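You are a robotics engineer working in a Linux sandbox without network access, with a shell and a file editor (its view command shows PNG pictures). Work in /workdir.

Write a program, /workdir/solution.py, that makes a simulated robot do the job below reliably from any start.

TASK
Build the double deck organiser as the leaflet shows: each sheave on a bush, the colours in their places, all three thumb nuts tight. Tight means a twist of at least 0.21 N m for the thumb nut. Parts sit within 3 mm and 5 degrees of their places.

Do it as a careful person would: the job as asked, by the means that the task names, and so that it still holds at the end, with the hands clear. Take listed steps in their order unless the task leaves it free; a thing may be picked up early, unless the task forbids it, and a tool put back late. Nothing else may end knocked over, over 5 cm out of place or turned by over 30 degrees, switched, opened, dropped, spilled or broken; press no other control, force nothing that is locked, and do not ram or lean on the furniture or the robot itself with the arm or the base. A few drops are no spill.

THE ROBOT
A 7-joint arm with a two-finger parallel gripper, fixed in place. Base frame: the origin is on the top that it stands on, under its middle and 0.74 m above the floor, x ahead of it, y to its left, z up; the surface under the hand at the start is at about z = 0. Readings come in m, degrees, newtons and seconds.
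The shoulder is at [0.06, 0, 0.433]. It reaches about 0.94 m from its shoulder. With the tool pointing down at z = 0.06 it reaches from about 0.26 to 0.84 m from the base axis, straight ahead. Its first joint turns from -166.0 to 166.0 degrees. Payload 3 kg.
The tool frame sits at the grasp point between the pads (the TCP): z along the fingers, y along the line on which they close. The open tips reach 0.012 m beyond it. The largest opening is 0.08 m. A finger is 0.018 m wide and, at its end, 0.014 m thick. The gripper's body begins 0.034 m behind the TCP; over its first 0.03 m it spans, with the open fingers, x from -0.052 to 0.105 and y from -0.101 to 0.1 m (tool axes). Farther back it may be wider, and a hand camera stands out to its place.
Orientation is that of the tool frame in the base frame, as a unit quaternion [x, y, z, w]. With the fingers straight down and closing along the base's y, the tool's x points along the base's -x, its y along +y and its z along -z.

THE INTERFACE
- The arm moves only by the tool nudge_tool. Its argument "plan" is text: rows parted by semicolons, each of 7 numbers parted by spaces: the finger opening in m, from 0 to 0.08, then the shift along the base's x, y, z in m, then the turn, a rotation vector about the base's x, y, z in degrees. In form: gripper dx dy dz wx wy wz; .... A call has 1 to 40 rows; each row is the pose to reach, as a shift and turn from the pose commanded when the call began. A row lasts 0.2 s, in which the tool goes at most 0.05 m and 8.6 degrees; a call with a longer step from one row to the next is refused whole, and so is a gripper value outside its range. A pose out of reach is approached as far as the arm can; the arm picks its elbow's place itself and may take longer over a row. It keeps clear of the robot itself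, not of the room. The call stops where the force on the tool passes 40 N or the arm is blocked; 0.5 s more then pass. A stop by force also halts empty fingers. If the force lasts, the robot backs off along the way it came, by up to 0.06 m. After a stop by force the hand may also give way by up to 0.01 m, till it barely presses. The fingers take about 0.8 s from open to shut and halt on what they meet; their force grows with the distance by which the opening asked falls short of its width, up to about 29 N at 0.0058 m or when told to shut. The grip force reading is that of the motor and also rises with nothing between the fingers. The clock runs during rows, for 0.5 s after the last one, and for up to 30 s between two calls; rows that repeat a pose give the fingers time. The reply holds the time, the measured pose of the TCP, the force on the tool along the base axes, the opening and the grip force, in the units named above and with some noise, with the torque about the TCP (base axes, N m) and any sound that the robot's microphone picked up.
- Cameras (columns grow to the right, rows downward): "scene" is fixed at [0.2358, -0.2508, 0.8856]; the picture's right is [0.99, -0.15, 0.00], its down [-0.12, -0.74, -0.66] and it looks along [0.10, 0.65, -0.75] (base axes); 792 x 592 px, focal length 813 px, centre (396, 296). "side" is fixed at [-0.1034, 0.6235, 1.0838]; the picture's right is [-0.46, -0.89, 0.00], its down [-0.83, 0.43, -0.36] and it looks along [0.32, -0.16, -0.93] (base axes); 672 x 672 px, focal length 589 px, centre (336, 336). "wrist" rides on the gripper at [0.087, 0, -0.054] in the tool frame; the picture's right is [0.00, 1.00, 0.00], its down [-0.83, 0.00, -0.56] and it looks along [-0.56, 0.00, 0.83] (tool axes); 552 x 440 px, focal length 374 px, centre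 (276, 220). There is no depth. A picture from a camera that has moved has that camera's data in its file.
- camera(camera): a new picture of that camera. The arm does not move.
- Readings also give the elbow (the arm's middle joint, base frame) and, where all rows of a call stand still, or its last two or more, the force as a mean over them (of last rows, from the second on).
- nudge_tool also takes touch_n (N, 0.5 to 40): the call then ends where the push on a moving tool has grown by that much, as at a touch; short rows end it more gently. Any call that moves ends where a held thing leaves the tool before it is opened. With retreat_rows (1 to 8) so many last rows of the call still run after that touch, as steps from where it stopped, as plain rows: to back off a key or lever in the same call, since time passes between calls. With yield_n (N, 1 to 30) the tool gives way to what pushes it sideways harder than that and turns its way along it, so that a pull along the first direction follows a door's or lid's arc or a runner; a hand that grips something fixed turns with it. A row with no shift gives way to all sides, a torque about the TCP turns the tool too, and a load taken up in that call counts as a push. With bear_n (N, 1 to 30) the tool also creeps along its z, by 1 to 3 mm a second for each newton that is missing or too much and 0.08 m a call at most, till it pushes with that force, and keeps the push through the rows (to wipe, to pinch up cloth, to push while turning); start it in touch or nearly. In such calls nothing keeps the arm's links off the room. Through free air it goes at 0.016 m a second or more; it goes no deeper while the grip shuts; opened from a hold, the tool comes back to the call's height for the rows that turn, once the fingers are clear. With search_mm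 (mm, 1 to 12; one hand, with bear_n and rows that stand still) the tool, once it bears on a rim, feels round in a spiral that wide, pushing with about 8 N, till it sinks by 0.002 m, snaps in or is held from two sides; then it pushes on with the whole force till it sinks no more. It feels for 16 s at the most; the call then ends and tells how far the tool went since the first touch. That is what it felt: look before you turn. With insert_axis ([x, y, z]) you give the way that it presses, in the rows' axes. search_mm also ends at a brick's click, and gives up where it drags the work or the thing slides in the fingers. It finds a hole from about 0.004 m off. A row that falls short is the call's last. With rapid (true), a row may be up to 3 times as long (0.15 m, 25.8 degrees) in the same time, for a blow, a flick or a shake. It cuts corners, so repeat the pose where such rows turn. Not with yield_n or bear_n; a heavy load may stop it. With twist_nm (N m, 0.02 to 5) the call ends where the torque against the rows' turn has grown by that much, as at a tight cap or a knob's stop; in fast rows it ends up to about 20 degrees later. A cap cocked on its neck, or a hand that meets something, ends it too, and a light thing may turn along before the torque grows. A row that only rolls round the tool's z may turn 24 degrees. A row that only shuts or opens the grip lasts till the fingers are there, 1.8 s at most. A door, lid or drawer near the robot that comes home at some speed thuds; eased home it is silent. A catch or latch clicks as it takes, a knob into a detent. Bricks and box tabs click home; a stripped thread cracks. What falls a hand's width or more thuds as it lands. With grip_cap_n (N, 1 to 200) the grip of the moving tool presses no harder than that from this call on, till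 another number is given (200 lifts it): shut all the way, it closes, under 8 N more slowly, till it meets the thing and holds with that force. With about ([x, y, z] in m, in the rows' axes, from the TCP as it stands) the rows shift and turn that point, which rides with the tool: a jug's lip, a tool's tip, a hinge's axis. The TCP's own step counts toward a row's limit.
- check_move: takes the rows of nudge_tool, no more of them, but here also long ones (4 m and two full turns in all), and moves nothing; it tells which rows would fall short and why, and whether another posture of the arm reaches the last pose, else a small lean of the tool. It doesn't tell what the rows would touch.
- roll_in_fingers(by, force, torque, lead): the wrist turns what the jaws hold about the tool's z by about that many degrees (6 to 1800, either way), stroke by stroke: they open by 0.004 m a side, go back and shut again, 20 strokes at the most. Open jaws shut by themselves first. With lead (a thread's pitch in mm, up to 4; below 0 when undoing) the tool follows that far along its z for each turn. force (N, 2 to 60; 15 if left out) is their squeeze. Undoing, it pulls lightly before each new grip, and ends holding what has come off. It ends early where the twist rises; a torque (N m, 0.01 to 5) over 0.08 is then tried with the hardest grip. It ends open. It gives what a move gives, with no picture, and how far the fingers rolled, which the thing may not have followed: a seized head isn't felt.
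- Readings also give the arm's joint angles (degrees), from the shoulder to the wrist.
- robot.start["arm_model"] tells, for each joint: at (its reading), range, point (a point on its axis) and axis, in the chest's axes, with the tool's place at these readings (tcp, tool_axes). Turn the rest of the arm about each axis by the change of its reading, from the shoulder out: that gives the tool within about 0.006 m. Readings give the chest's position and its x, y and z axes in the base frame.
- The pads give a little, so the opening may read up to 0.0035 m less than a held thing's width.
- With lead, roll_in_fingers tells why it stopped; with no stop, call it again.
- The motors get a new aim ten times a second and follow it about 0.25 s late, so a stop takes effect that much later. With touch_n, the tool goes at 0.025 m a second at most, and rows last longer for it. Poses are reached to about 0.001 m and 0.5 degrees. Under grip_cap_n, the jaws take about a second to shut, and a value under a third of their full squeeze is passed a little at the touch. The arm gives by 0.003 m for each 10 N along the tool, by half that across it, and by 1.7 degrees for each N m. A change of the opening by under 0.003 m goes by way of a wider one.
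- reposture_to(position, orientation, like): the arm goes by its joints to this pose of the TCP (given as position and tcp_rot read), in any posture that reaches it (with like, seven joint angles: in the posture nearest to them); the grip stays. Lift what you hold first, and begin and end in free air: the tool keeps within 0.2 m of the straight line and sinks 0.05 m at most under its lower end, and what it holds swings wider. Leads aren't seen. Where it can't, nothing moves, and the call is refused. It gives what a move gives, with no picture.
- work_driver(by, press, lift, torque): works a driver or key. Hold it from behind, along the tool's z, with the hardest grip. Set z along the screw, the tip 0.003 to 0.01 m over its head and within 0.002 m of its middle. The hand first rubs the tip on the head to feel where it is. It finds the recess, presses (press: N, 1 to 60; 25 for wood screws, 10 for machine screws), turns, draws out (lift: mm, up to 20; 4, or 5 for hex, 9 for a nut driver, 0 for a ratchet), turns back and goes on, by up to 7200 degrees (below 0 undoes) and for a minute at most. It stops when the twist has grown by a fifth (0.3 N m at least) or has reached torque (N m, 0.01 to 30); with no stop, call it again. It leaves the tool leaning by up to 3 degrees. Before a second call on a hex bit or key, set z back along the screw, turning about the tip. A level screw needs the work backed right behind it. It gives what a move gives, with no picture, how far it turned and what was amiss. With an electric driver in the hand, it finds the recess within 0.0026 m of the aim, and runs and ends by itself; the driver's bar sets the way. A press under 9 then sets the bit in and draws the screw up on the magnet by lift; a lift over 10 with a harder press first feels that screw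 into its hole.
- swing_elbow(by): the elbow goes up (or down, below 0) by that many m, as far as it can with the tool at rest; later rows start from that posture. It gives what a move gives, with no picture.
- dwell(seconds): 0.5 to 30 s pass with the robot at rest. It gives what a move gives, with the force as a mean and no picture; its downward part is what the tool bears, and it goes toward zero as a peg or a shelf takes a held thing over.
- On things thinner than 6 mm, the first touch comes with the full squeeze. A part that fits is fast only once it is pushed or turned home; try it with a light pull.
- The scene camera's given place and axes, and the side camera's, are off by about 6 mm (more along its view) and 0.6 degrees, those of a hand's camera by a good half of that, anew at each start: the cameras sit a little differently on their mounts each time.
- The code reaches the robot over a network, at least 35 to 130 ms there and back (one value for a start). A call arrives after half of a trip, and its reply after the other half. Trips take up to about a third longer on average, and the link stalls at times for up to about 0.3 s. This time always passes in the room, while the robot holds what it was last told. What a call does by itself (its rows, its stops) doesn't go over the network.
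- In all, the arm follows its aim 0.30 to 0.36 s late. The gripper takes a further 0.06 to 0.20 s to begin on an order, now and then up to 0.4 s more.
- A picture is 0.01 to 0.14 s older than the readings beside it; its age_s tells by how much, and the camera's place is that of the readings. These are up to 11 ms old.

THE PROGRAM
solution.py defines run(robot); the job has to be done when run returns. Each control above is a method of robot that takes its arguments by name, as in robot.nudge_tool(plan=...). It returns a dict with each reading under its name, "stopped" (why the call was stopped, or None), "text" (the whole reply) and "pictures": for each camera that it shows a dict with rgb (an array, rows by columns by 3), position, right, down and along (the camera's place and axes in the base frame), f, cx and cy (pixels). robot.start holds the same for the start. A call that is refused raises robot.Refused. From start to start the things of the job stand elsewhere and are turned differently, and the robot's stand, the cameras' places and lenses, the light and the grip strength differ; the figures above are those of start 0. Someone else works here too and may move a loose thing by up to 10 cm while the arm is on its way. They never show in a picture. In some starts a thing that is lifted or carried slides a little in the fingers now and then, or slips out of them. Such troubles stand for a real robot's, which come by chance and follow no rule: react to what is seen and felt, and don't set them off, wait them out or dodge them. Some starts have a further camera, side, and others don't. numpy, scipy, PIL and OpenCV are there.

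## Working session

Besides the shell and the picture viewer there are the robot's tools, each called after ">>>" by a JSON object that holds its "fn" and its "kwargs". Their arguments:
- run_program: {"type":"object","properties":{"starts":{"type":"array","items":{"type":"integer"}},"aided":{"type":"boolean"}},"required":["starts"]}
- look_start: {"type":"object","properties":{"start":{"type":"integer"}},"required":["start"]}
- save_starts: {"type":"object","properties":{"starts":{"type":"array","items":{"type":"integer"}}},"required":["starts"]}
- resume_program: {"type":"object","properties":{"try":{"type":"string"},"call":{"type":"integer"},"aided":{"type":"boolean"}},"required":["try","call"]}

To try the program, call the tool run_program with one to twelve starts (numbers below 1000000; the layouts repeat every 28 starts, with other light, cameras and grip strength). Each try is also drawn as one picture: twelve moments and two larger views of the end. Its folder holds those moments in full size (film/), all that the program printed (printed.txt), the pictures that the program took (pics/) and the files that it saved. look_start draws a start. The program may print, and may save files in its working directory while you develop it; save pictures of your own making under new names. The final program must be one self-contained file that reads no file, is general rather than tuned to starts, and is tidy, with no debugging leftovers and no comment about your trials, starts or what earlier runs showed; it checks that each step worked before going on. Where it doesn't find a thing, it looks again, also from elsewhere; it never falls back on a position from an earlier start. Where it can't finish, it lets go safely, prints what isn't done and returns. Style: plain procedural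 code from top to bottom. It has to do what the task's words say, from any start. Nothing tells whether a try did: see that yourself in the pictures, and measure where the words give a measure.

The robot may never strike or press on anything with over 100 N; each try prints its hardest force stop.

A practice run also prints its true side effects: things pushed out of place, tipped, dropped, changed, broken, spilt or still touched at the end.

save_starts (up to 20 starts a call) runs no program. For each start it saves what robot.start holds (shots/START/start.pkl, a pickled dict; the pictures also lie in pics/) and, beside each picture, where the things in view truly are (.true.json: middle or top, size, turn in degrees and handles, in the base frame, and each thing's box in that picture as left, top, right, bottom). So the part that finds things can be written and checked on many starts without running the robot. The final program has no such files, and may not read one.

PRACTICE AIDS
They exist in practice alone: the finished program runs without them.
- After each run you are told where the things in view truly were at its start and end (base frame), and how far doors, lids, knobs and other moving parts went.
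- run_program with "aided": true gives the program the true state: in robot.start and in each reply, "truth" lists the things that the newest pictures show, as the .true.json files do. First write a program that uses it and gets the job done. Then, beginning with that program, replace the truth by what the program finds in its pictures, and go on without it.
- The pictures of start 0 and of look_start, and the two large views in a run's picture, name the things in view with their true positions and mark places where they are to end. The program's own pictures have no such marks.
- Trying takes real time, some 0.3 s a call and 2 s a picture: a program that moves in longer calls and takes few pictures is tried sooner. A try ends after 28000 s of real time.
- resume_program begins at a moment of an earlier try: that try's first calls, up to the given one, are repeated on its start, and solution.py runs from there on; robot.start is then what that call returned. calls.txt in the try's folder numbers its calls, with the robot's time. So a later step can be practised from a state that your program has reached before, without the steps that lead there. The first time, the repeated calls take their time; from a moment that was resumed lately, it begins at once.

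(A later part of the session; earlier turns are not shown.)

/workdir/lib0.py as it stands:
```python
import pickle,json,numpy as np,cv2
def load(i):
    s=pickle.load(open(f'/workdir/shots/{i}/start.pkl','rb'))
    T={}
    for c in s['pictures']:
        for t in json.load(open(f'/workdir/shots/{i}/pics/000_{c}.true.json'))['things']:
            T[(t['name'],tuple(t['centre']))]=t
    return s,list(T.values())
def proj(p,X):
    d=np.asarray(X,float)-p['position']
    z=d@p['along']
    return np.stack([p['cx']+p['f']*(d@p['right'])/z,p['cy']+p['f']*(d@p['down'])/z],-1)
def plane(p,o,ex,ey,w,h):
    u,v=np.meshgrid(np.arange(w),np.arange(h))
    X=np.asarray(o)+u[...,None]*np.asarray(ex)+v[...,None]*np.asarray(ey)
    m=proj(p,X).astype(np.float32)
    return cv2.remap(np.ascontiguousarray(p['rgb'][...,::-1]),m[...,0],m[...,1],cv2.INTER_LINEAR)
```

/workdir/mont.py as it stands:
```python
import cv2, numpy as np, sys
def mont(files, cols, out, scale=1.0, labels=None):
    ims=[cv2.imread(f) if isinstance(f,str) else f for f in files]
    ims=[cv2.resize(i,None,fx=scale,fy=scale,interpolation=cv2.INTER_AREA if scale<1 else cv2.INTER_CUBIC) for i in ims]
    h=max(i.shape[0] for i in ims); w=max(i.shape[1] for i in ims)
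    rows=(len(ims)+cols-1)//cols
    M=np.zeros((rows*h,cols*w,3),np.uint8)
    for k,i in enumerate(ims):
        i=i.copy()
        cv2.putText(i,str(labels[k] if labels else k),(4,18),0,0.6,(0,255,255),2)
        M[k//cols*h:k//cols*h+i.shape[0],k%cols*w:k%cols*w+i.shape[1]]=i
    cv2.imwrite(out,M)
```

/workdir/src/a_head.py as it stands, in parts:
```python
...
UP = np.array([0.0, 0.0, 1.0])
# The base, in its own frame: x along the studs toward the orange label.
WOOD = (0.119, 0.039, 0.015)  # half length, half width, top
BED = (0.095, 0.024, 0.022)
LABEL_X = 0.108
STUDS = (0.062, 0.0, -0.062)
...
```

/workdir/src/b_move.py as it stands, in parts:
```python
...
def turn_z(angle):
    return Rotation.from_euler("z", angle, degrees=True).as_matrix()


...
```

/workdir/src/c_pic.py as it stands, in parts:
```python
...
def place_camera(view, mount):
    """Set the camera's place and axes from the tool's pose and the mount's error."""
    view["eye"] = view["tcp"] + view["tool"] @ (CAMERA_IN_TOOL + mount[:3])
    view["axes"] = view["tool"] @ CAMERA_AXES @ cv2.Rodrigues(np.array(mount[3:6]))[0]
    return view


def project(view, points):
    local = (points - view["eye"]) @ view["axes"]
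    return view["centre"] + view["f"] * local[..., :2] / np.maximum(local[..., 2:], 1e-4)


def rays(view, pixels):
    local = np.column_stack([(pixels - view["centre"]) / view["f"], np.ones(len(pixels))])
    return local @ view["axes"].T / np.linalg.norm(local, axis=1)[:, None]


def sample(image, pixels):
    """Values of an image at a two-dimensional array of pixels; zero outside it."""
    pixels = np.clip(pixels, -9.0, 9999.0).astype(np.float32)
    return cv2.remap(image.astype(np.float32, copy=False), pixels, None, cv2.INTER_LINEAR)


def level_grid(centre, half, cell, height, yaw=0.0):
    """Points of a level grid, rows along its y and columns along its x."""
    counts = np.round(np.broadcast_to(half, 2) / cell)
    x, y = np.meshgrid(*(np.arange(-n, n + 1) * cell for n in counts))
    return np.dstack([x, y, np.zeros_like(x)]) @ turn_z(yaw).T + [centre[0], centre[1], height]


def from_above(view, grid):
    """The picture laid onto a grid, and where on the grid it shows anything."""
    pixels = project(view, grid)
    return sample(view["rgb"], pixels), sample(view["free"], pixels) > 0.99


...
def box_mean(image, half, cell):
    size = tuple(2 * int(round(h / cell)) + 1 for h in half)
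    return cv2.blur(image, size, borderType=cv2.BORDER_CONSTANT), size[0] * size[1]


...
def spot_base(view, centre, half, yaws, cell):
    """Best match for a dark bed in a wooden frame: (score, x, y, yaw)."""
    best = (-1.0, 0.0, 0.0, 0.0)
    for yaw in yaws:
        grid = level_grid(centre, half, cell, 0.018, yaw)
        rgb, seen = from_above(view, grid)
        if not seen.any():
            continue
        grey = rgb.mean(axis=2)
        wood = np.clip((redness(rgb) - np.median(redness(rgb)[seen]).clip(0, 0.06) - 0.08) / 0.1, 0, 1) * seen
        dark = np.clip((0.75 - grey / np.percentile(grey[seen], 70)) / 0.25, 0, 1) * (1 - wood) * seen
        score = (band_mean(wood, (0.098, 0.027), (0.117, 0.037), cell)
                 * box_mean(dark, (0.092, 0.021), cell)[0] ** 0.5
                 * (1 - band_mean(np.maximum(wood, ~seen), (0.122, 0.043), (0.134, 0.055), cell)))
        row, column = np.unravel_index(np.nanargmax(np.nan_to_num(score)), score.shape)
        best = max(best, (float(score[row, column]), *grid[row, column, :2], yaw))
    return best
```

View /workdir/v/a.png

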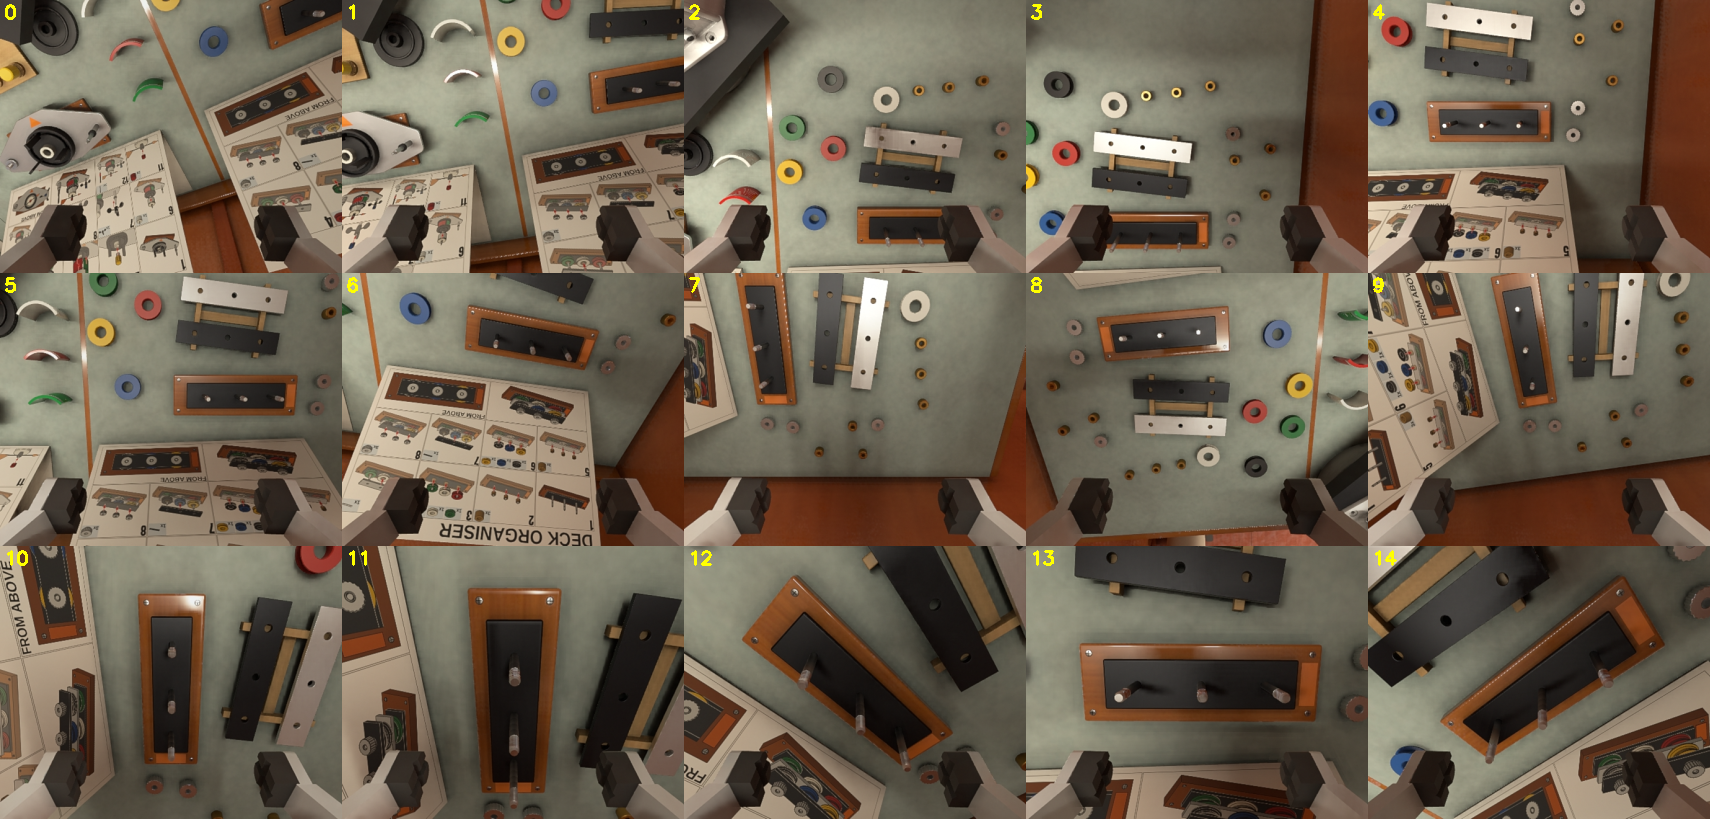

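>>> {"fn": "run_program", "kwargs": {"starts": [2,9,23,26,15]}}

```text
start 2: the program ran to its end; ended at 51 s after 50 calls; force stops 0; side effects: none; picture: runs/013_start2/film.png
truly, at the start (base frame, m): axle bush middle [0.345, 0.163, 0.008], turned 13.0 degrees; red sheave middle [0.418, 0.051, 0.007], turned 73.0 degrees; axle bush middle [0.528, -0.087, 0.008], turned -24.0 degrees; white sheave middle [0.416, -0.055, 0.007], turned -138.0 degrees; axle bush middle [0.734, 0.164, 0.008], turned 90.0 degrees; green sheave middle [0.242, 0.048, 0.007], turned -136.0 degrees; middle plate middle [0.484, 0.218, 0.017], turned -131.0 degrees; axle bush middle [0.673, 0.16, 0.008], turned 26.0 degrees; yellow sheave middle [0.319, 0.089, 0.007], turned -151.0 degrees; axle bush middle [0.656, 0.24, 0.008], turned 22.0 degrees; blue sheave middle [0.395, -0.23, 0.007], turned 38.0 degrees; axle bush middle [0.607, 0.151, 0.008], turned -43.0 degrees; black sheave middle [0.207, 0.138, 0.007], turned 43.0 degrees; cover plate middle [0.539, 0.169, 0.017], turned -131.0 degrees; thumb nut middle [0.651, 0.307, 0.008], turned 138.0 degrees; thumb nut middle [0.538, 0.407, 0.008], turned 151.0 degrees
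truly, at the end (base frame, m): axle bush middle [0.345, 0.163, 0.008], turned 13.0 degrees; red sheave middle [0.418, 0.051, 0.007], turned 73.0 degrees; axle bush middle [0.528, -0.087, 0.008], turned -24.0 degrees; white sheave middle [0.416, -0.055, 0.007], turned -138.0 degrees; axle bush middle [0.734, 0.164, 0.008], turned 90.0 degrees; green sheave middle [0.242, 0.048, 0.007], turned -136.0 degrees; middle plate middle [0.484, 0.218, 0.017], turned -131.0 degrees; axle bush middle [0.673, 0.16, 0.008], turned 26.0 degrees; yellow sheave middle [0.319, 0.089, 0.007], turned -151.0 degrees; axle bush middle [0.656, 0.24, 0.008], turned 22.0 degrees; blue sheave middle [0.395, -0.23, 0.007], turned 38.0 degrees; axle bush middle [0.607, 0.151, 0.008], turned -43.0 degrees; black sheave middle [0.207, 0.138, 0.007], turned 43.0 degrees; cover plate middle [0.539, 0.169, 0.017], turned -131.0 degrees; thumb nut middle [0.651, 0.307, 0.008], turned 138.0 degrees; thumb nut middle [0.538, 0.407, 0.008], turned 151.0 degrees
solution.py:223: RuntimeWarning: invalid value encountered in sqrt
  * box_mean(dark, (0.092, 0.021), cell)[0] ** 0.5
[5.63e-01 3.60e-02 4.50e+01] 10 5

start 9: the program ran to its end; ended at 52 s after 50 calls; force stops 0; side effects: none; picture: runs/013_start9/film.png
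truly, at the start (base frame, m): axle bush middle [0.75, 0.078, 0.008], turned 75.0 degrees; red sheave middle [0.309, -0.075, 0.007], turned -115.0 degrees; axle bush middle [0.539, 0.167, 0.008], turned -24.0 degrees; white sheave middle [0.372, -0.325, 0.007], turned 26.0 degrees; axle bush middle [0.47, -0.144, 0.008], turned -90.0 degrees; green sheave middle [0.319, 0.136, 0.007], turned -54.0 degrees; middle plate middle [0.387, 0.091, 0.017], turned -130.0 degrees; axle bush middle [0.325, 0.223, 0.008], turned -10.0 degrees; yellow sheave middle [0.191, -0.069, 0.007], turned -133.0 degrees; axle bush middle [0.574, 0.126, 0.008], turned -61.0 degrees; blue sheave middle [0.37, -0.118, 0.007], turned 46.0 degrees; axle bush middle [0.595, 0.202, 0.008], turned 83.0 degrees; black sheave middle [0.26, 0.073, 0.007], turned -132.0 degrees; cover plate middle [0.444, 0.043, 0.017], turned -130.0 degrees; thumb nut middle [0.639, 0.138, 0.008], turned 101.0 degrees; thumb nut middle [0.61, 0.08, 0.008], turned 6.0 degrees
truly, at the end (base frame, m): axle bush middle [0.75, 0.078, 0.008], turned 75.0 degrees; red sheave middle [0.309, -0.075, 0.007], turned -115.0 degrees; axle bush middle [0.539, 0.167, 0.008], turned -24.0 degrees; white sheave middle [0.372, -0.325, 0.007], turned 26.0 degrees; axle bush middle [0.47, -0.144, 0.008], turned -90.0 degrees; green sheave middle [0.319, 0.136, 0.007], turned -54.0 degrees; middle plate middle [0.387, 0.091, 0.017], turned -130.0 degrees; axle bush middle [0.325, 0.223, 0.008], turned -10.0 degrees; yellow sheave middle [0.191, -0.069, 0.007], turned -133.0 degrees; axle bush middle [0.574, 0.126, 0.008], turned -61.0 degrees; blue sheave middle [0.37, -0.118, 0.007], turned 46.0 degrees; axle bush middle [0.595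, 0.202, 0.008], turned 83.0 degrees; black sheave middle [0.26, 0.073, 0.007], turned -132.0 degrees; cover plate middle [0.444, 0.043, 0.017], turned -130.0 degrees; thumb nut middle [0.639, 0.138, 0.008], turned 101.0 degrees; thumb nut middle [0.61, 0.08, 0.008], turned 6.0 degrees
[ 4.93e-01 -4.00e-02  4.50e+01] 10 5

start 23: the program ran to its end; ended at 51 s after 50 calls; force stops 0; side effects: none; picture: runs/013_start23/film.png
truly, at the start (base frame, m): axle bush middle [0.51, 0.275, 0.008], turned 66.0 degrees; red sheave middle [0.377, 0.003, 0.007], turned -150.0 degrees; axle bush middle [0.82, 0.096, 0.008], turned -143.0 degrees; white sheave middle [0.326, -0.079, 0.007], turned -20.0 degrees; axle bush middle [0.543, 0.248, 0.008], turned 29.0 degrees; green sheave middle [0.212, 0.033, 0.007], turned -108.0 degrees; middle plate middle [0.449, 0.155, 0.017], turned -132.0 degrees; axle bush middle [0.494, 0.376, 0.008], turned -74.0 degrees; yellow sheave middle [0.44, -0.119, 0.007], turned -120.0 degrees; axle bush middle [0.483, 0.324, 0.008], turned 84.0 degrees; blue sheave middle [0.344, 0.229, 0.007], turned 18.0 degrees; axle bush middle [0.416, 0.369, 0.008], turned -69.0 degrees; black sheave middle [0.298, 0.071, 0.007], turned -50.0 degrees; cover plate middle [0.504, 0.105, 0.017], turned -132.0 degrees; thumb nut middle [0.62, 0.355, 0.008], turned -7.0 degrees; thumb nut middle [0.63, 0.207, 0.008], turned 55.0 degrees
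truly, at the end (base frame, m): axle bush middle [0.51, 0.275, 0.008], turned 66.0 degrees; red sheave middle [0.377, 0.003, 0.007], turned -150.0 degrees; axle bush middle [0.82, 0.096, 0.008], turned -143.0 degrees; white sheave middle [0.326, -0.079, 0.007], turned -20.0 degrees; axle bush middle [0.543, 0.248, 0.008], turned 29.0 degrees; green sheave middle [0.212, 0.033, 0.007], turned -108.0 degrees; middle plate middle [0.449, 0.155, 0.017], turned -132.0 degrees; axle bush middle [0.494, 0.376, 0.008], turned -74.0 degrees; yellow sheave middle [0.44, -0.119, 0.007], turned -120.0 degrees; axle bush middle [0.483, 0.324, 0.008], turned 84.0 degrees; blue sheave middle [0.344, 0.229, 0.007], turned 18.0 degrees; axle bush middle [0.416, 0.369, 0.008], turned -69.0 degrees; black sheave middle [0.298, 0.071, 0.007], turned -50.0 degrees; cover plate middle [0.504, 0.105, 0.017], turned -132.0 degrees; thumb nut middle [0.62, 0.355, 0.008], turned -7.0 degrees; thumb nut middle [0.63, 0.207, 0.008], turned 55.0 degrees
[5.64e-01 3.00e-02 4.50e+01] 10 5

start 26: the program ran to its end; ended at 53 s after 50 calls; force stops 0; side effects: none; picture: runs/013_start26/film.png
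truly, at the start (base frame, m): axle bush middle [0.189, -0.246, 0.008], turned 112.0 degrees; red sheave middle [0.253, -0.266, 0.007], turned -172.0 degrees; axle bush middle [0.578, -0.411, 0.008], turned 110.0 degrees; white sheave middle [0.128, -0.475, 0.007], turned 27.0 degrees; axle bush middle [0.605, -0.326, 0.008], turned -148.0 degrees; green sheave middle [0.197, -0.182, 0.007], turned 175.0 degrees; middle plate middle [0.408, -0.188, 0.017], turned -172.0 degrees; axle bush middle [0.694, -0.536, 0.008], turned -99.0 degrees; yellow sheave middle [0.272, -0.342, 0.007], turned -69.0 degrees; axle bush middle [0.484, -0.092, 0.008], turned 120.0 degrees; blue sheave middle [0.218, -0.421, 0.007], turned 101.0 degrees; axle bush middle [0.654, -0.337, 0.008], turned -32.0 degrees; black sheave middle [0.242, -0.088, 0.007], turned -20.0 degrees; cover plate middle [0.419, -0.261, 0.017], turned -172.0 degrees; thumb nut middle [0.529, -0.12, 0.008], turned 169.0 degrees; thumb nut middle [0.626, -0.412, 0.008], turned -113.0 degrees
truly, at the end (base frame, m): axle bush middle [0.189, -0.246, 0.008], turned 112.0 degrees; red sheave middle [0.253, -0.266, 0.007], turned -172.0 degrees; axle bush middle [0.578, -0.411, 0.008], turned 110.0 degrees; white sheave middle [0.128, -0.475, 0.007], turned 27.0 degrees; axle bush middle [0.605, -0.326, 0.008], turned -148.0 degrees; green sheave middle [0.197, -0.182, 0.007], turned 175.0 degrees; middle plate middle [0.408, -0.188, 0.017], turned -172.0 degrees; axle bush middle [0.694, -0.536, 0.008], turned -99.0 degrees; yellow sheave middle [0.272, -0.342, 0.007], turned -69.0 degrees; axle bush middle [0.484, -0.092, 0.008], turned 120.0 degrees; blue sheave middle [0.218, -0.421, 0.007], turned 101.0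 degrees; axle bush middle [0.654, -0.337, 0.008], turned -32.0 degrees; black sheave middle [0.242, -0.088, 0.007], turned -20.0 degrees; cover plate middle [0.419, -0.261, 0.017], turned -172.0 degrees; thumb nut middle [0.529, -0.12, 0.008], turned 169.0 degrees; thumb nut middle [0.626, -0.412, 0.008], turned -113.0 degrees
[ 0.426 -0.373  0.   ] 10 5

start 15: the program ran to its end; ended at 52 s after 50 calls; force stops 0; side effects: none; picture: runs/013_start15/film.png
truly, at the start (base frame, m): axle bush middle [0.802, 0.189, 0.008], turned 85.0 degrees; red sheave middle [0.434, -0.204, 0.007], turned -26.0 degrees; axle bush middle [0.633, 0.319, 0.008], turned 176.0 degrees; white sheave middle [0.367, -0.111, 0.007], turned 128.0 degrees; axle bush middle [0.579, 0.121, 0.008], turned 60.0 degrees; green sheave middle [0.337, 0.029, 0.007], turned 148.0 degrees; middle plate middle [0.433, 0.167, 0.017], turned -135.0 degrees; axle bush middle [0.649, 0.196, 0.008], turned 101.0 degrees; yellow sheave middle [0.266, -0.037, 0.007], turned -122.0 degrees; axle bush middle [0.42, -0.004, 0.008], turned 86.0 degrees; blue sheave middle [0.294, 0.191, 0.007], turned 88.0 degrees; axle bush middle [0.696, 0.291, 0.008], turned -124.0 degrees; black sheave middle [0.523, 0.296, 0.007], turned 88.0 degrees; cover plate middle [0.486, 0.115, 0.017], turned -135.0 degrees; thumb nut middle [0.698, 0.216, 0.008], turned -154.0 degrees; thumb nut middle [0.481, 0.361, 0.008], turned 130.0 degrees
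truly, at the end (base frame, m): axle bush middle [0.802, 0.189, 0.008], turned 85.0 degrees; red sheave middle [0.434, -0.204, 0.007], turned -26.0 degrees; axle bush middle [0.633, 0.319, 0.008], turned 176.0 degrees; white sheave middle [0.367, -0.111, 0.007], turned 128.0 degrees; axle bush middle [0.579, 0.121, 0.008], turned 60.0 degrees; green sheave middle [0.337, 0.029, 0.007], turned 148.0 degrees; middle plate middle [0.433, 0.167, 0.017], turned -135.0 degrees; axle bush middle [0.649, 0.196, 0.008], turned 101.0 degrees; yellow sheave middle [0.266, -0.037, 0.007], turned -122.0 degrees; axle bush middle [0.42, -0.004, 0.008], turned 86.0 degrees; blue sheave middle [0.294, 0.191, 0.007], turned 88.0 degrees; axle bush middle [0.696, 0.291, 0.008], turned -124.0 degrees; black sheave middle [0.523, 0.296, 0.007], turned 88.0 degrees; cover plate middle [0.486, 0.115, 0.017], turned -135.0 degrees; thumb nut middle [0.698, 0.216, 0.008], turned -154.0 degrees; thumb nut middle [0.481, 0.361, 0.008], turned 130.0 degrees
[5.64e-01 3.80e-02 4.50e+01] 10 5
```

```bash
cd /workdir; cat > t.py <<'E'
import pickle
from mont import mont
o=[]
for d in ['012_start21','013_start9']:
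    b,w,c=pickle.load(open(f'runs/{d}/views.pkl','rb'))
    o+= [c[3]['rgb'][130:300,270:500,::-1],c[2]['rgb'][130:300,90:320,::-1],c[1]['rgb'][60:230,160:390,::-1]]
mont(o,3,'v/a.png',2.4)
E
python t.py
```

```text
(no output)
```

View /workdir/v/a.png

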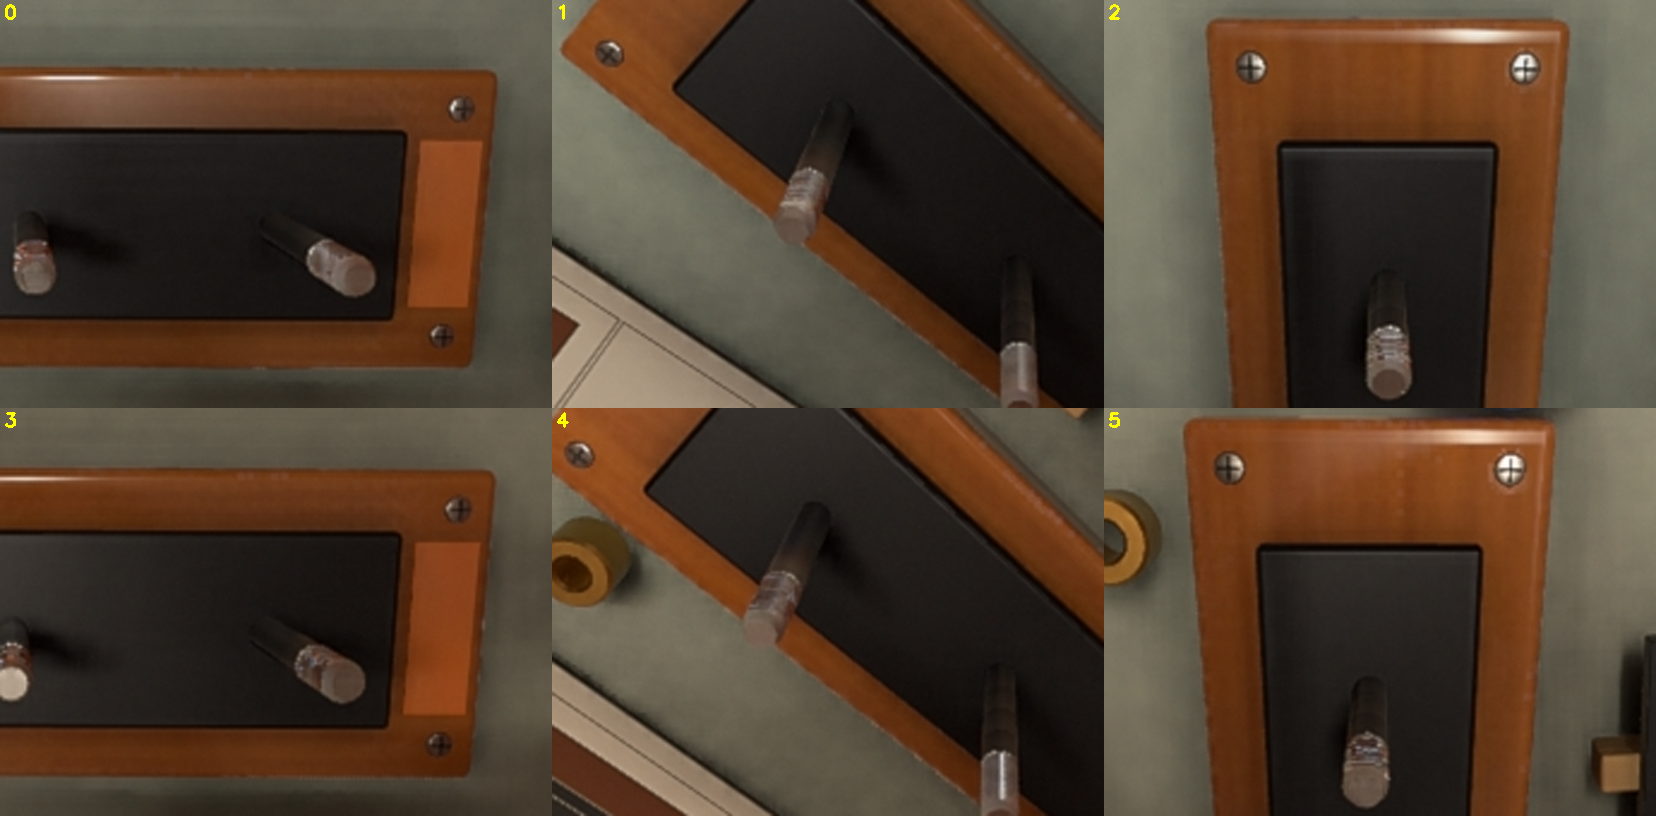

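```bash
cd /workdir; python - <<'E'
s=open('src/c_pic.py').read()
s=s.replace("* box_mean(dark, (0.092, 0.021), cell)[0] ** 0.5","* abs(box_mean(dark, (0.092, 0.021), cell)[0]) ** 0.5")
s=s.replace("np.nanargmax(np.nan_to_num(score))","score.argmax()")
open('src/c_pic.py','w').write(s)
E
cat > src/d_cal.py <<'E'


# ---------------------------------------------------------------- camera mount and base

def match_features(views):
    """Features seen in two views each, as (view, view, pixels, pixels)."""
    sift = cv2.SIFT_create(900, contrastThreshold=0.02, enable_precise_upscale=True)
    found = []
    for view in views:
        points, looks = sift.detectAndCompute(cv2.cvtColor(view["rgb"], cv2.COLOR_RGB2GRAY),
                                              view["free"].astype(np.uint8))
        if len(points) > 10:
            found.append((view, np.array([point.pt for point in points]), looks))
    matches = []
    for n, (first, pixels1, looks1) in enumerate(found):
        for second, pixels2, looks2 in found[:n]:
            pairs = [(a.queryIdx, a.trainIdx) for a, b in cv2.BFMatcher().knnMatch(looks1, looks2, k=2)
                     if a.distance < 0.7 * b.distance]
            if len(pairs) > 5:
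                i, j = np.array(pairs).T
                miss, points = cross_rays([(first, second, pixels1[i], pixels2[j])])
                good = (abs(miss) < 25) & (points[:, 2] > -0.05) & (points[:, 2] < 0.33)
                matches.append((first, second, pixels1[i[good]], pixels2[j[good]]))
    return matches


def cross_rays(matches):
    """For each match: by how many pixels its two rays miss each other, and where they meet."""
    misses, points = [], []
    for first, second, pixels1, pixels2 in matches:
        a, b, baseline = rays(first, pixels1), rays(second, pixels2), second["eye"] - first["eye"]
        normal = np.cross(a, b)
        sine = np.linalg.norm(normal, axis=1) + 1e-9
        reach_a, reach_b = ((np.cross(baseline, ray) * normal).sum(axis=1) / sine ** 2 for ray in (b, a))
        misses.append(normal @ baseline / sine / np.hypot(reach_a, reach_b) * first["f"])
        points.append(first["eye"] + a * reach_a[:, None])
    return np.concatenate(misses), np.concatenate(points)


def on_base(base, points):
    return np.asarray(points) @ turn_z(base[2]).T + [base[0], base[1], 0.0]


def bed_outline(view, base):
    """Points of the bed's outline as this view sees it, and the same a little farther out."""
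    eye = (view["eye"] - [base[0], base[1], 0.0]) @ turn_z(base[2])
    points, outward = [], []
    for axis, count in ((0, 10), (1, 24)):
        for sign in (-1, 1):
            side = np.zeros((count, 3))
            side[:, axis] = sign * BED[axis]
            side[:, 1 - axis] = np.linspace(-1, 1, count) * (BED[1 - axis] - 0.004)
            side[:, 2] = BED_EDGE[0] if sign * eye[axis] > BED[axis] else BED_EDGE[1]
            points.append(side)
            outward.append(side + sign * 0.001 * np.eye(3)[axis])
    return on_base(base, np.concatenate(points)), on_base(base, np.concatenate(outward))


def edge_normals(view, points, outward):
    """Pixels of points on level edges, and the unit normals of those edges in the picture."""
    pixels = project(view, points)
    along = project(view, points + np.cross(UP, outward - points)) - pixels
    normals = along[:, ::-1] * [1, -1] / np.linalg.norm(along, axis=1)[:, None]
    return pixels, normals * np.sign(((project(view, outward) - pixels) * normals).sum(axis=1))[:, None]


def steepest(rises, steps):
    """Where each row of rises peaks, to a fraction of a step, and how high."""
    at = rises[:, 1:-1].argmax(axis=1) + 1
    before, peak, after = (rises[np.arange(len(at)), at + n] for n in (-1, 0, 1))
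    fraction = np.clip(0.5 * (before - after) / np.minimum(before - 2 * peak + after, -1e-6), -1, 1)
    return steps[at] + fraction * (steps[1] - steps[0]), peak


def find_bed_edges(view, base, reach):
    """Where the dark bed gives way to wood, near to where its outline is expected."""
    pixels, normals = edge_normals(view, *bed_outline(view, base))
    steps = np.arange(-reach - 1.5, reach + 1.6, 0.5)
    lines = pixels[:, None] + steps[:, None] * normals[:, None]
    red = sample(view["rgb"][..., 0], lines)
    rises = (red[:, 4:] - red[:, :-4]) / (red[:, 4:] + red[:, :-4] + 200.0)
    offsets, strength = steepest(rises, steps[2:-2])
    good = (strength > 0.05) & (sample(view["free"], lines).min(axis=1) > 0.99)
    return good, pixels + offsets[:, None] * normals, normals


def calibrate(views, matches, base):
    """Fit the error of the camera's mount and the base's pose to all views together."""
    scale = np.array([0.005] * 3 + [0.01] * 3)

    def feature_misses(mount):
        for view in views:
            place_camera(view, mount)
        return np.r_[cross_rays(matches)[0], 0.3 * mount / scale]

    def all_misses(values):
        misses = [0.5 * feature_misses(values[:6])]
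        for view, (good, pixels, normals) in zip(views, edges):
            expected = project(view, bed_outline(view, values[6:9])[0])
            misses.append((((pixels - expected) * normals).sum(axis=1) - values[9])[good])
        return np.concatenate(misses)

    mount = np.zeros(6)
    for tolerance in (3.0, 1.0, 0.3):
        mount = least_squares(feature_misses, mount, loss="cauchy", f_scale=tolerance, x_scale=scale, ftol=1e-4).x
    feature_misses(mount)
    spots = np.array([spot_base(view, base, 0.16, base[2] + np.arange(-3, 3.1), 0.001) for view in views[-5:]])
    values = np.r_[mount, np.median(spots[spots[:, 0] > 0.6 * spots[:, 0].max(), 1:], axis=0), 0.0]
    for reach in (6.0, 3.0, 2.0):
        edges = [find_bed_edges(view, values[6:9], reach) for view in views]
        values = least_squares(all_misses, values, loss="cauchy", f_scale=reach / 8, ftol=1e-5,
                               x_scale=np.r_[scale, 0.005, 0.005, 1.0, 1.0]).x
    misses = all_misses(values)[len(feature_misses(values[:6])):]
    return values[:6], values[6:9], np.count_nonzero(abs(misses) < 0.7)


def face_label(views, base):
    """The base's pose with its x toward the end that bears the orange label."""
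    vote = 0.0
    for view in views:
        ends = [from_above(view, level_grid(on_base(base, [x, 0, 0]), (0.005, 0.016), 0.001, WOOD[2], base[2]))
                for x in (LABEL_X, -LABEL_X)]
        if all(seen.all() for _, seen in ends):
            first, second = (np.median(rgb[..., 0] - rgb[..., 2]) for rgb, _ in ends)
            vote += np.clip((first - second) / (abs(first) + abs(second) + 1.0), -0.1, 0.1)
    return base + [0.0, 0.0, 0.0 if vote > 0 else 180.0]
E
sed -i 's/^LABEL_X = 0.108/BED_EDGE = (0.016, 0.021)  # heights of its outline on a side that faces the camera, and on one that does not\nLABEL_X = 0.108/' src/a_head.py
cat > dev.py <<'E'
import glob,pickle,time,json,os
for f in sorted(glob.glob('/workdir/src/[a-y]_*.py')): exec(open(f).read())
from lib0 import load
from mont import mont
def datasets():
    D={}
    for f in sorted(glob.glob('/workdir/runs/*/views.pkl')):
        D[int(f.split('start')[1].split('/')[0])]=f
    return D
E
cat > t.py <<'E'
exec(open('dev.py').read())
for s,f in datasets().items():
    b,w,c=pickle.load(open(f,'rb')); V=w+c
    t=time.time(); M=match_features(V); t1=time.time()
    m,B,n=calibrate(V,M,b); t2=time.time()
    r,X=cross_rays(M); ok=abs(r)<.5; z=X[ok,2]; z=z[abs(z)<.003]
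    B=face_label(V,B)
    print(s,len(r),ok.sum(),np.round(m[:3]*1e3,2),np.round(np.degrees(m[3:]),2),np.round(B[:2]*1e3,2),round(B[2],2),n,len(z),round(np.median(z)*1e3,2),round(t1-t,1),round(t2-t1,1))
    pickle.dump((V,M,m,B),open(f'/workdir/v/cal{s}.pkl','wb'))
E
python t.py
```

```text
0 1150 692 [-1.23 -1.   -0.36] [ 0.46  0.1  -0.03] [375.22 425.75] 90.06 635 10 1.79 1.5 11.4
13 1502 913 [ 4.35  2.37 -2.3 ] [-0.38  0.03  0.2 ] [ 375.47 -324.76] -0.01 723 11 1.98 2.1 10.5
21 1570 1008 [ 4.22 -0.94 -4.21] [-0.13  0.42 -0.35] [  35.61 -566.39] 315.05 686 13 -0.21 2.0 10.1
15 1864 1211 [-2.5   0.29  4.85] [-0.14 -0.28 -0.02] [566.07  35.68] 44.93 706 27 0.53 2.0 9.6
2 1042 651 [-3.39  0.55  3.94] [-0.08 -0.15 -0.  ] [566.4  35.8] 45.02 700 30 0.61 1.4 7.9
23 1502 939 [ 2.3   0.47 -2.78] [-0.04  0.32 -0.03] [566.08  35.55] 44.94 701 15 1.77 2.4 9.7
26 1688 1031 [ 5.1  -0.29 -3.46] [-0.01 -0.23  0.28] [ 425.24 -374.63] -0.07 701 24 0.87 2.2 9.6
9 1412 823 [0.51 4.29 0.33] [-0.05  0.1  -0.26] [495.25 -34.92] 44.92 705 13 -0.6 2.2 15.2
```

```bash
cd /workdir; cat > t.py <<'E'
exec(open('dev.py').read())
TB={0:(375,425,90),13:(375,-325,0),21:(35.355,-565.685,315),15:(565.685,35.355,45),2:(565.685,35.355,45),23:(565.685,35.355,45),26:(425,-375,0),9:(494.975,-35.355,45)}
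for s in TB:
    V,M,m,B=pickle.load(open(f'v/cal{s}.pkl','rb')); T=np.array(TB[s])*[1e-3,1e-3,1]
    M=[(a,b,p[k],q[k]) for a,b,p,q in M for k in [abs(cross_rays([(a,b,p,q)])[0])<1] if k.sum()]
    E=[find_bed_edges(v,B,2.0) for v in V]
    def f(x):
        global BED,BED_EDGE
        BED=(x[6],x[7],0); BED_EDGE=(x[8],x[9])
        for v in V: place_camera(v,x[:6]); v['f']=374.5*(1+x[13])
        o=[cross_rays(M)[0]]
        for v,(g,p,n) in zip(V,E): o.append((((p-project(v,bed_outline(v,T+[x[11],x[12],0])[0]))*n).sum(1)-x[10])[g])
        return np.concatenate(o)
    f0=V[0]['f']
    r=least_squares(f,np.r_[m,.095,.024,.016,.021,0,0,0,0],loss='cauchy',f_scale=.25,x_scale=np.r_[[.001]*10,1,.001,.001,.001],ftol=1e-5)
    x=r.x; X=cross_rays(M)[1][:,2]
    print(s,f0,np.round((x[:3]-m[:3])*1e3,2),np.round(np.degrees(x[3:6]-m[3:]),2),np.round(x[6:10]*1e3,2),round(x[10],2),np.round((np.r_[x[11:13],0]@turn_z(T[2]))[:2]*1e3,2),round(374.5*(1+x[13]),1),np.round(np.median(abs(r.fun[-600:])),3),np.median(X[abs(X)<.004]).round(4))
E
python t.py
```

```text
0 374.5 [ 0.45 -0.06 -0.87] [ 0.02  0.02 -0.03] [94.57 24.61 18.36 20.73] 0.24 [-0.01  0.02] 375.6 0.182 0.0016
13 374.5 [-0.37 -0.15  0.56] [ 0.01  0.03 -0.01] [94.54 24.46 17.64 19.98] 0.3 [-0.18  0.35] 374.1 0.127 0.0021
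21 374.5 [-0.1   0.02  0.17] [ 0.02  0.   -0.01] [94.58 24.55 17.83 20.52] 0.19 [ 0.13 -0.07] 374.7 0.145 0.0021
15 374.5 [-0.54 -0.23  1.15] [-0.01  0.06 -0.03] [94.8  24.65 17.28 20.17] -0.1 [0.13 0.09] 373.7 0.156 0.0004
2 374.5 [ 0.27 -0.03 -0.57] [ 0.03  0.02 -0.01] [94.63 24.6  17.88 20.48] 0.32 [ 0.1  -0.06] 375.3 0.13 0.0004
23 374.5 [-0.24 -0.15  0.27] [ 0.03  0.04 -0.03] [94.64 24.56 17.81 20.16] 0.27 [-0.19  0.03] 374.4 0.14 0.002
26 374.5 [-0.85 -0.19  1.17] [ 0.03  0.05 -0.04] [94.73 24.63 17.82 20.23] 0.08 [-0.11  0.58] 373.9 0.151 0.0019
9 374.5 [-0.67  0.05  1.42] [-0.01  0.01 -0.03] [94.73 24.64 17.3  19.6 ] 0.17 [0.03 0.15] 373.5 0.154 0.0001
```

```bash
cd /workdir; sed -i 's/^WOOD = (0.119, 0.039, 0.015)/WOOD = (0.119, 0.039, 0.016)/; s/^BED = (0.095, 0.024, 0.022)/BED = (0.0946, 0.0246, 0.022)/; s/^BED_EDGE = (0.016, 0.021)/BED_EDGE = (0.0178, 0.0203)/' src/a_head.py
cat > t.py <<'E'
exec(open('dev.py').read())
for s,f in datasets().items():
    b,w,c=pickle.load(open(f,'rb')); V=w+c
    M=match_features(V); m,B,n=calibrate(V,M,b); B=face_label(V,B)
    print(s,np.round(B[:2]*1e3,2),round(B[2],2),n)
    pickle.dump((V,M,m,B),open(f'/workdir/v/cal{s}.pkl','wb'))
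E
python t.py
cat > t.py <<'E'
exec(open('dev.py').read())
o=[]
for s in (0,13,9,26):
    V,M,m,B=pickle.load(open(f'v/cal{s}.pkl','rb'))
    g=level_grid(on_base(B,[-.03,.1,0]),(.42,.35),.001,.0145,B[2])
    L=[from_above(v,g) for v in V[:10]]
    S=np.array([np.where(k[...,None],r,np.nan) for r,k in L])
    o.append(np.nan_to_num(np.nanmedian(S,0))[...,::-1].astype(np.uint8))
mont(o,2,'v/a.png')
E
python t.py 2>/dev/null
```

```text
0 [375.   425.01] 90.06 857
13 [ 374.81 -324.66] -0.0 879
21 [  35.41 -565.81] 315.07 878
15 [565.65  35.52] 44.99 879
2 [565.79  35.38] 45.0 874
23 [565.53  35.23] 44.97 891
26 [ 424.85 -374.39] -0.02 869
9 [494.79 -35.34] 44.93 855
```

View /workdir/v/a.png

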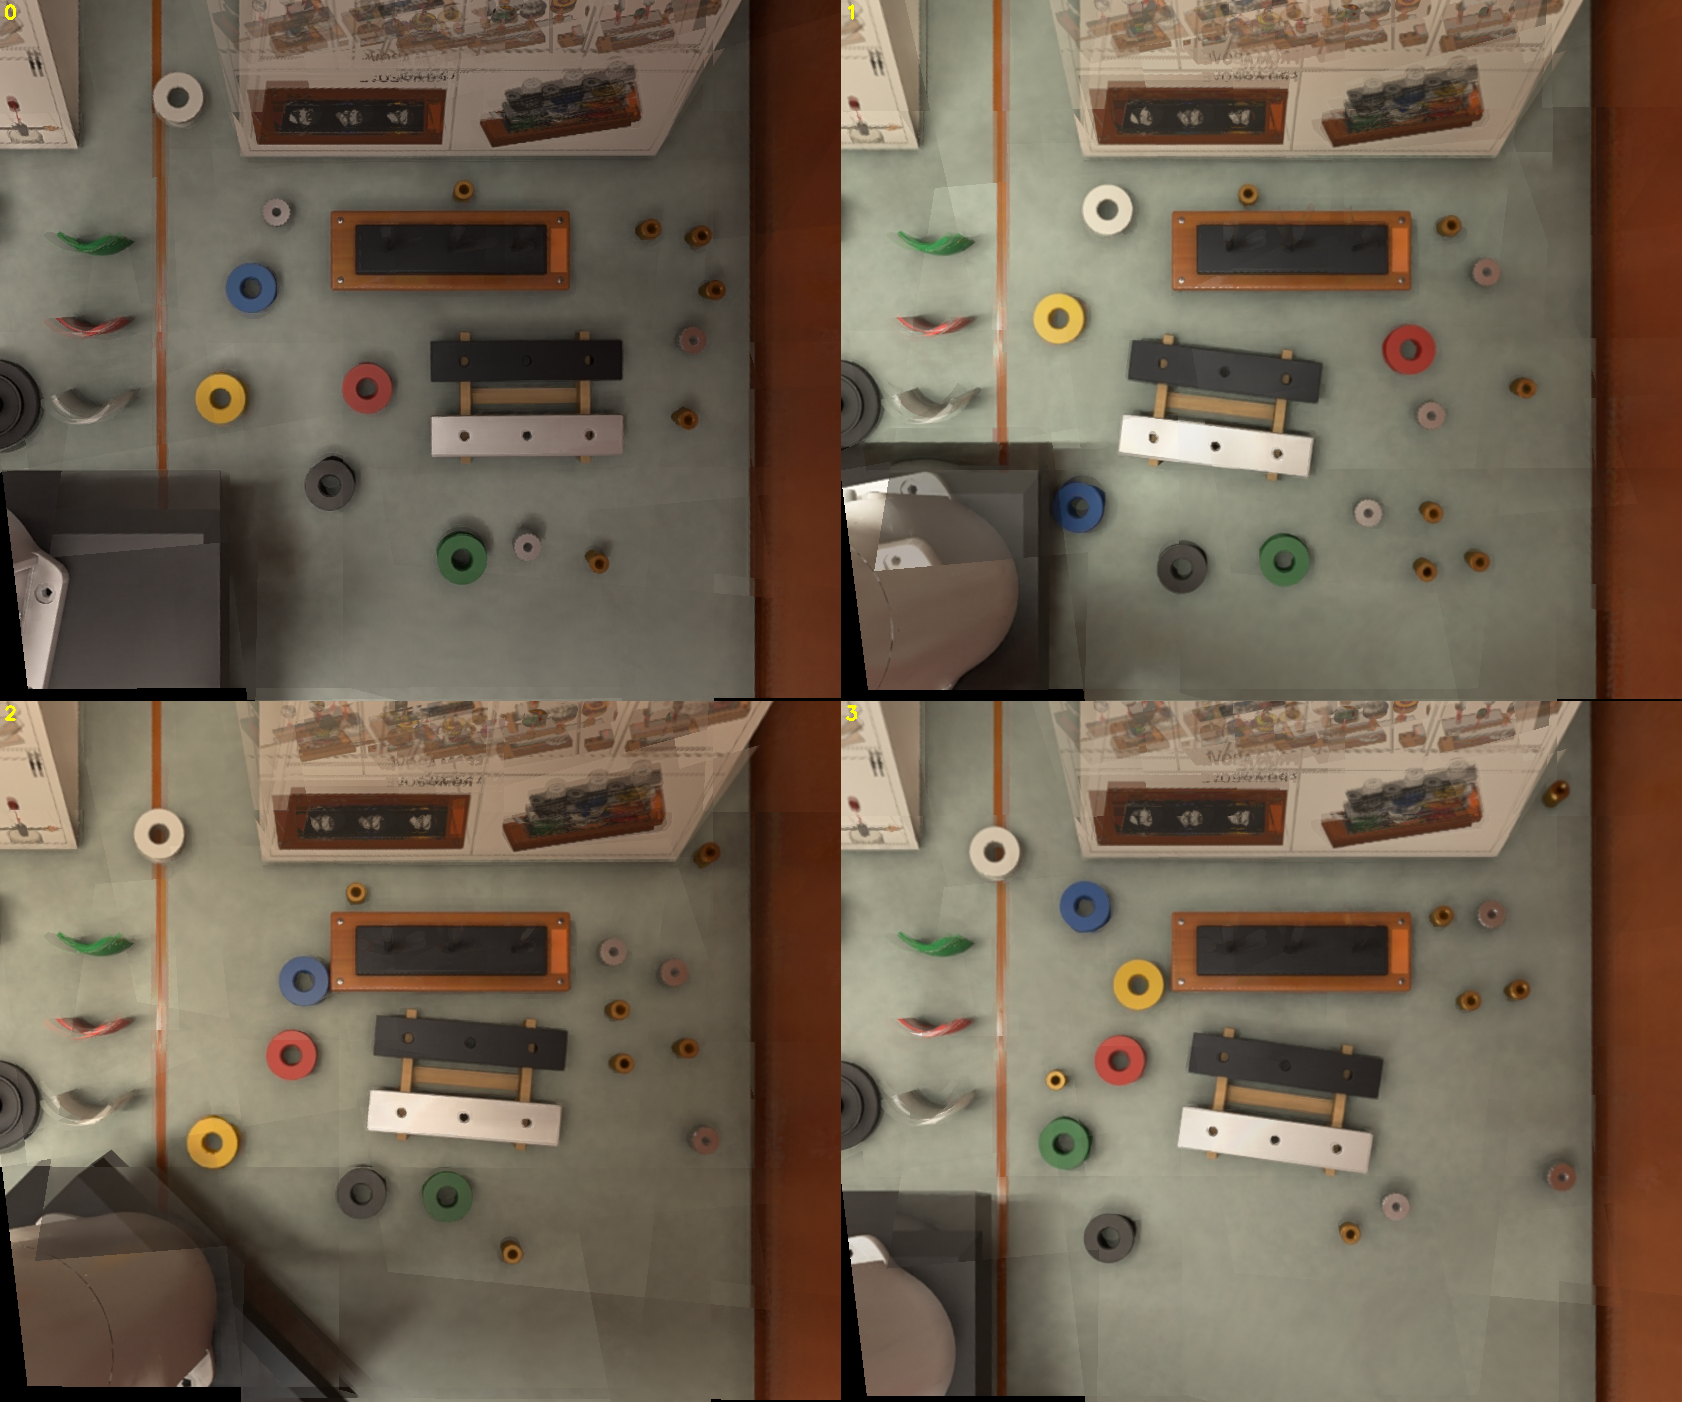

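```bash
cd /workdir; cat > t.py <<'E'
exec(open('dev.py').read())
A={0:(.375,.425,90),2:(.5657,.0354,45),5:(.375,.375,90),7:(.0354,-.5657,-45),9:(.495,-.0354,45),10:(.325,.425,90),13:(.375,-.325,0),25:(.425,-.375,0)}
TB={i:A[0] for i in range(28)}
for i in (2,3,15,16,19,23): TB[i]=A[2]
TB.update({5:A[5],7:A[7],21:A[7],9:A[9],10:A[10],13:A[13],25:A[25],26:A[25]})
pickle.dump(TB,open('v/TB.pkl','wb'))
im=np.full((900,1100,3),255,np.uint8); px=lambda u,v:(int(620+u*1400),int(330-v*1400))
cv2.rectangle(im,px(-.119,.039),px(.119,-.039),(0,80,160),2); cv2.line(im,px(.3,.3),px(.3,-.5),(0,0,0),2); cv2.rectangle(im,px(-.21,.09),px(.21,.24),(0,0,0),1);cv2.rectangle(im,px(-.38,.1),px(-.7,.24),(0,0,0),1)
for i in range(28):
    s,T=load(i); B=TB[i]; R=turn_z(B[2]); o=[]
    for t in T:
        q=(np.array(t['centre'])-[B[0],B[1],0])@R; u,v=q[0],-q[1]
        n=t['name']
        if 'plate' in n or 'lens' in n or 'leaf' in n: continue
        c=(0,140,200) if 'bush' in n else (90,90,90) if 'nut' in n else (200,0,0)
        cv2.circle(im,px(u,v),int(t['size'][0]*300),c,2); cv2.putText(im,str(i),(px(u,v)[0]+6,px(u,v)[1]),0,.4,c,1)
        if v>.075 or (u>.255 and v>0): o.append(f"{n.split()[-1]}({u:.3f},{v:.3f})")
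    if o: print(i,*o)
cv2.imwrite('v/a.png',im)
E
python t.py
```

```text
0 sheave(-0.272,0.154)
1 sheave(-0.293,0.156)
5 bush(0.258,0.100)
8 bush(0.266,0.030)
9 bush(0.260,0.100) sheave(-0.292,0.118)
14 sheave(-0.289,0.139)
15 bush(0.276,0.058) sheave(-0.262,0.076)
16 nut(0.272,0.066)
17 sheave(-0.289,0.094)
18 sheave(-0.267,0.100)
19 sheave(-0.274,0.133)
20 sheave(-0.266,0.137)
22 sheave(-0.292,0.095)
23 bush(0.223,0.137)
25 sheave(-0.284,0.144)
26 sheave(-0.297,0.100) bush(0.269,0.161)
```

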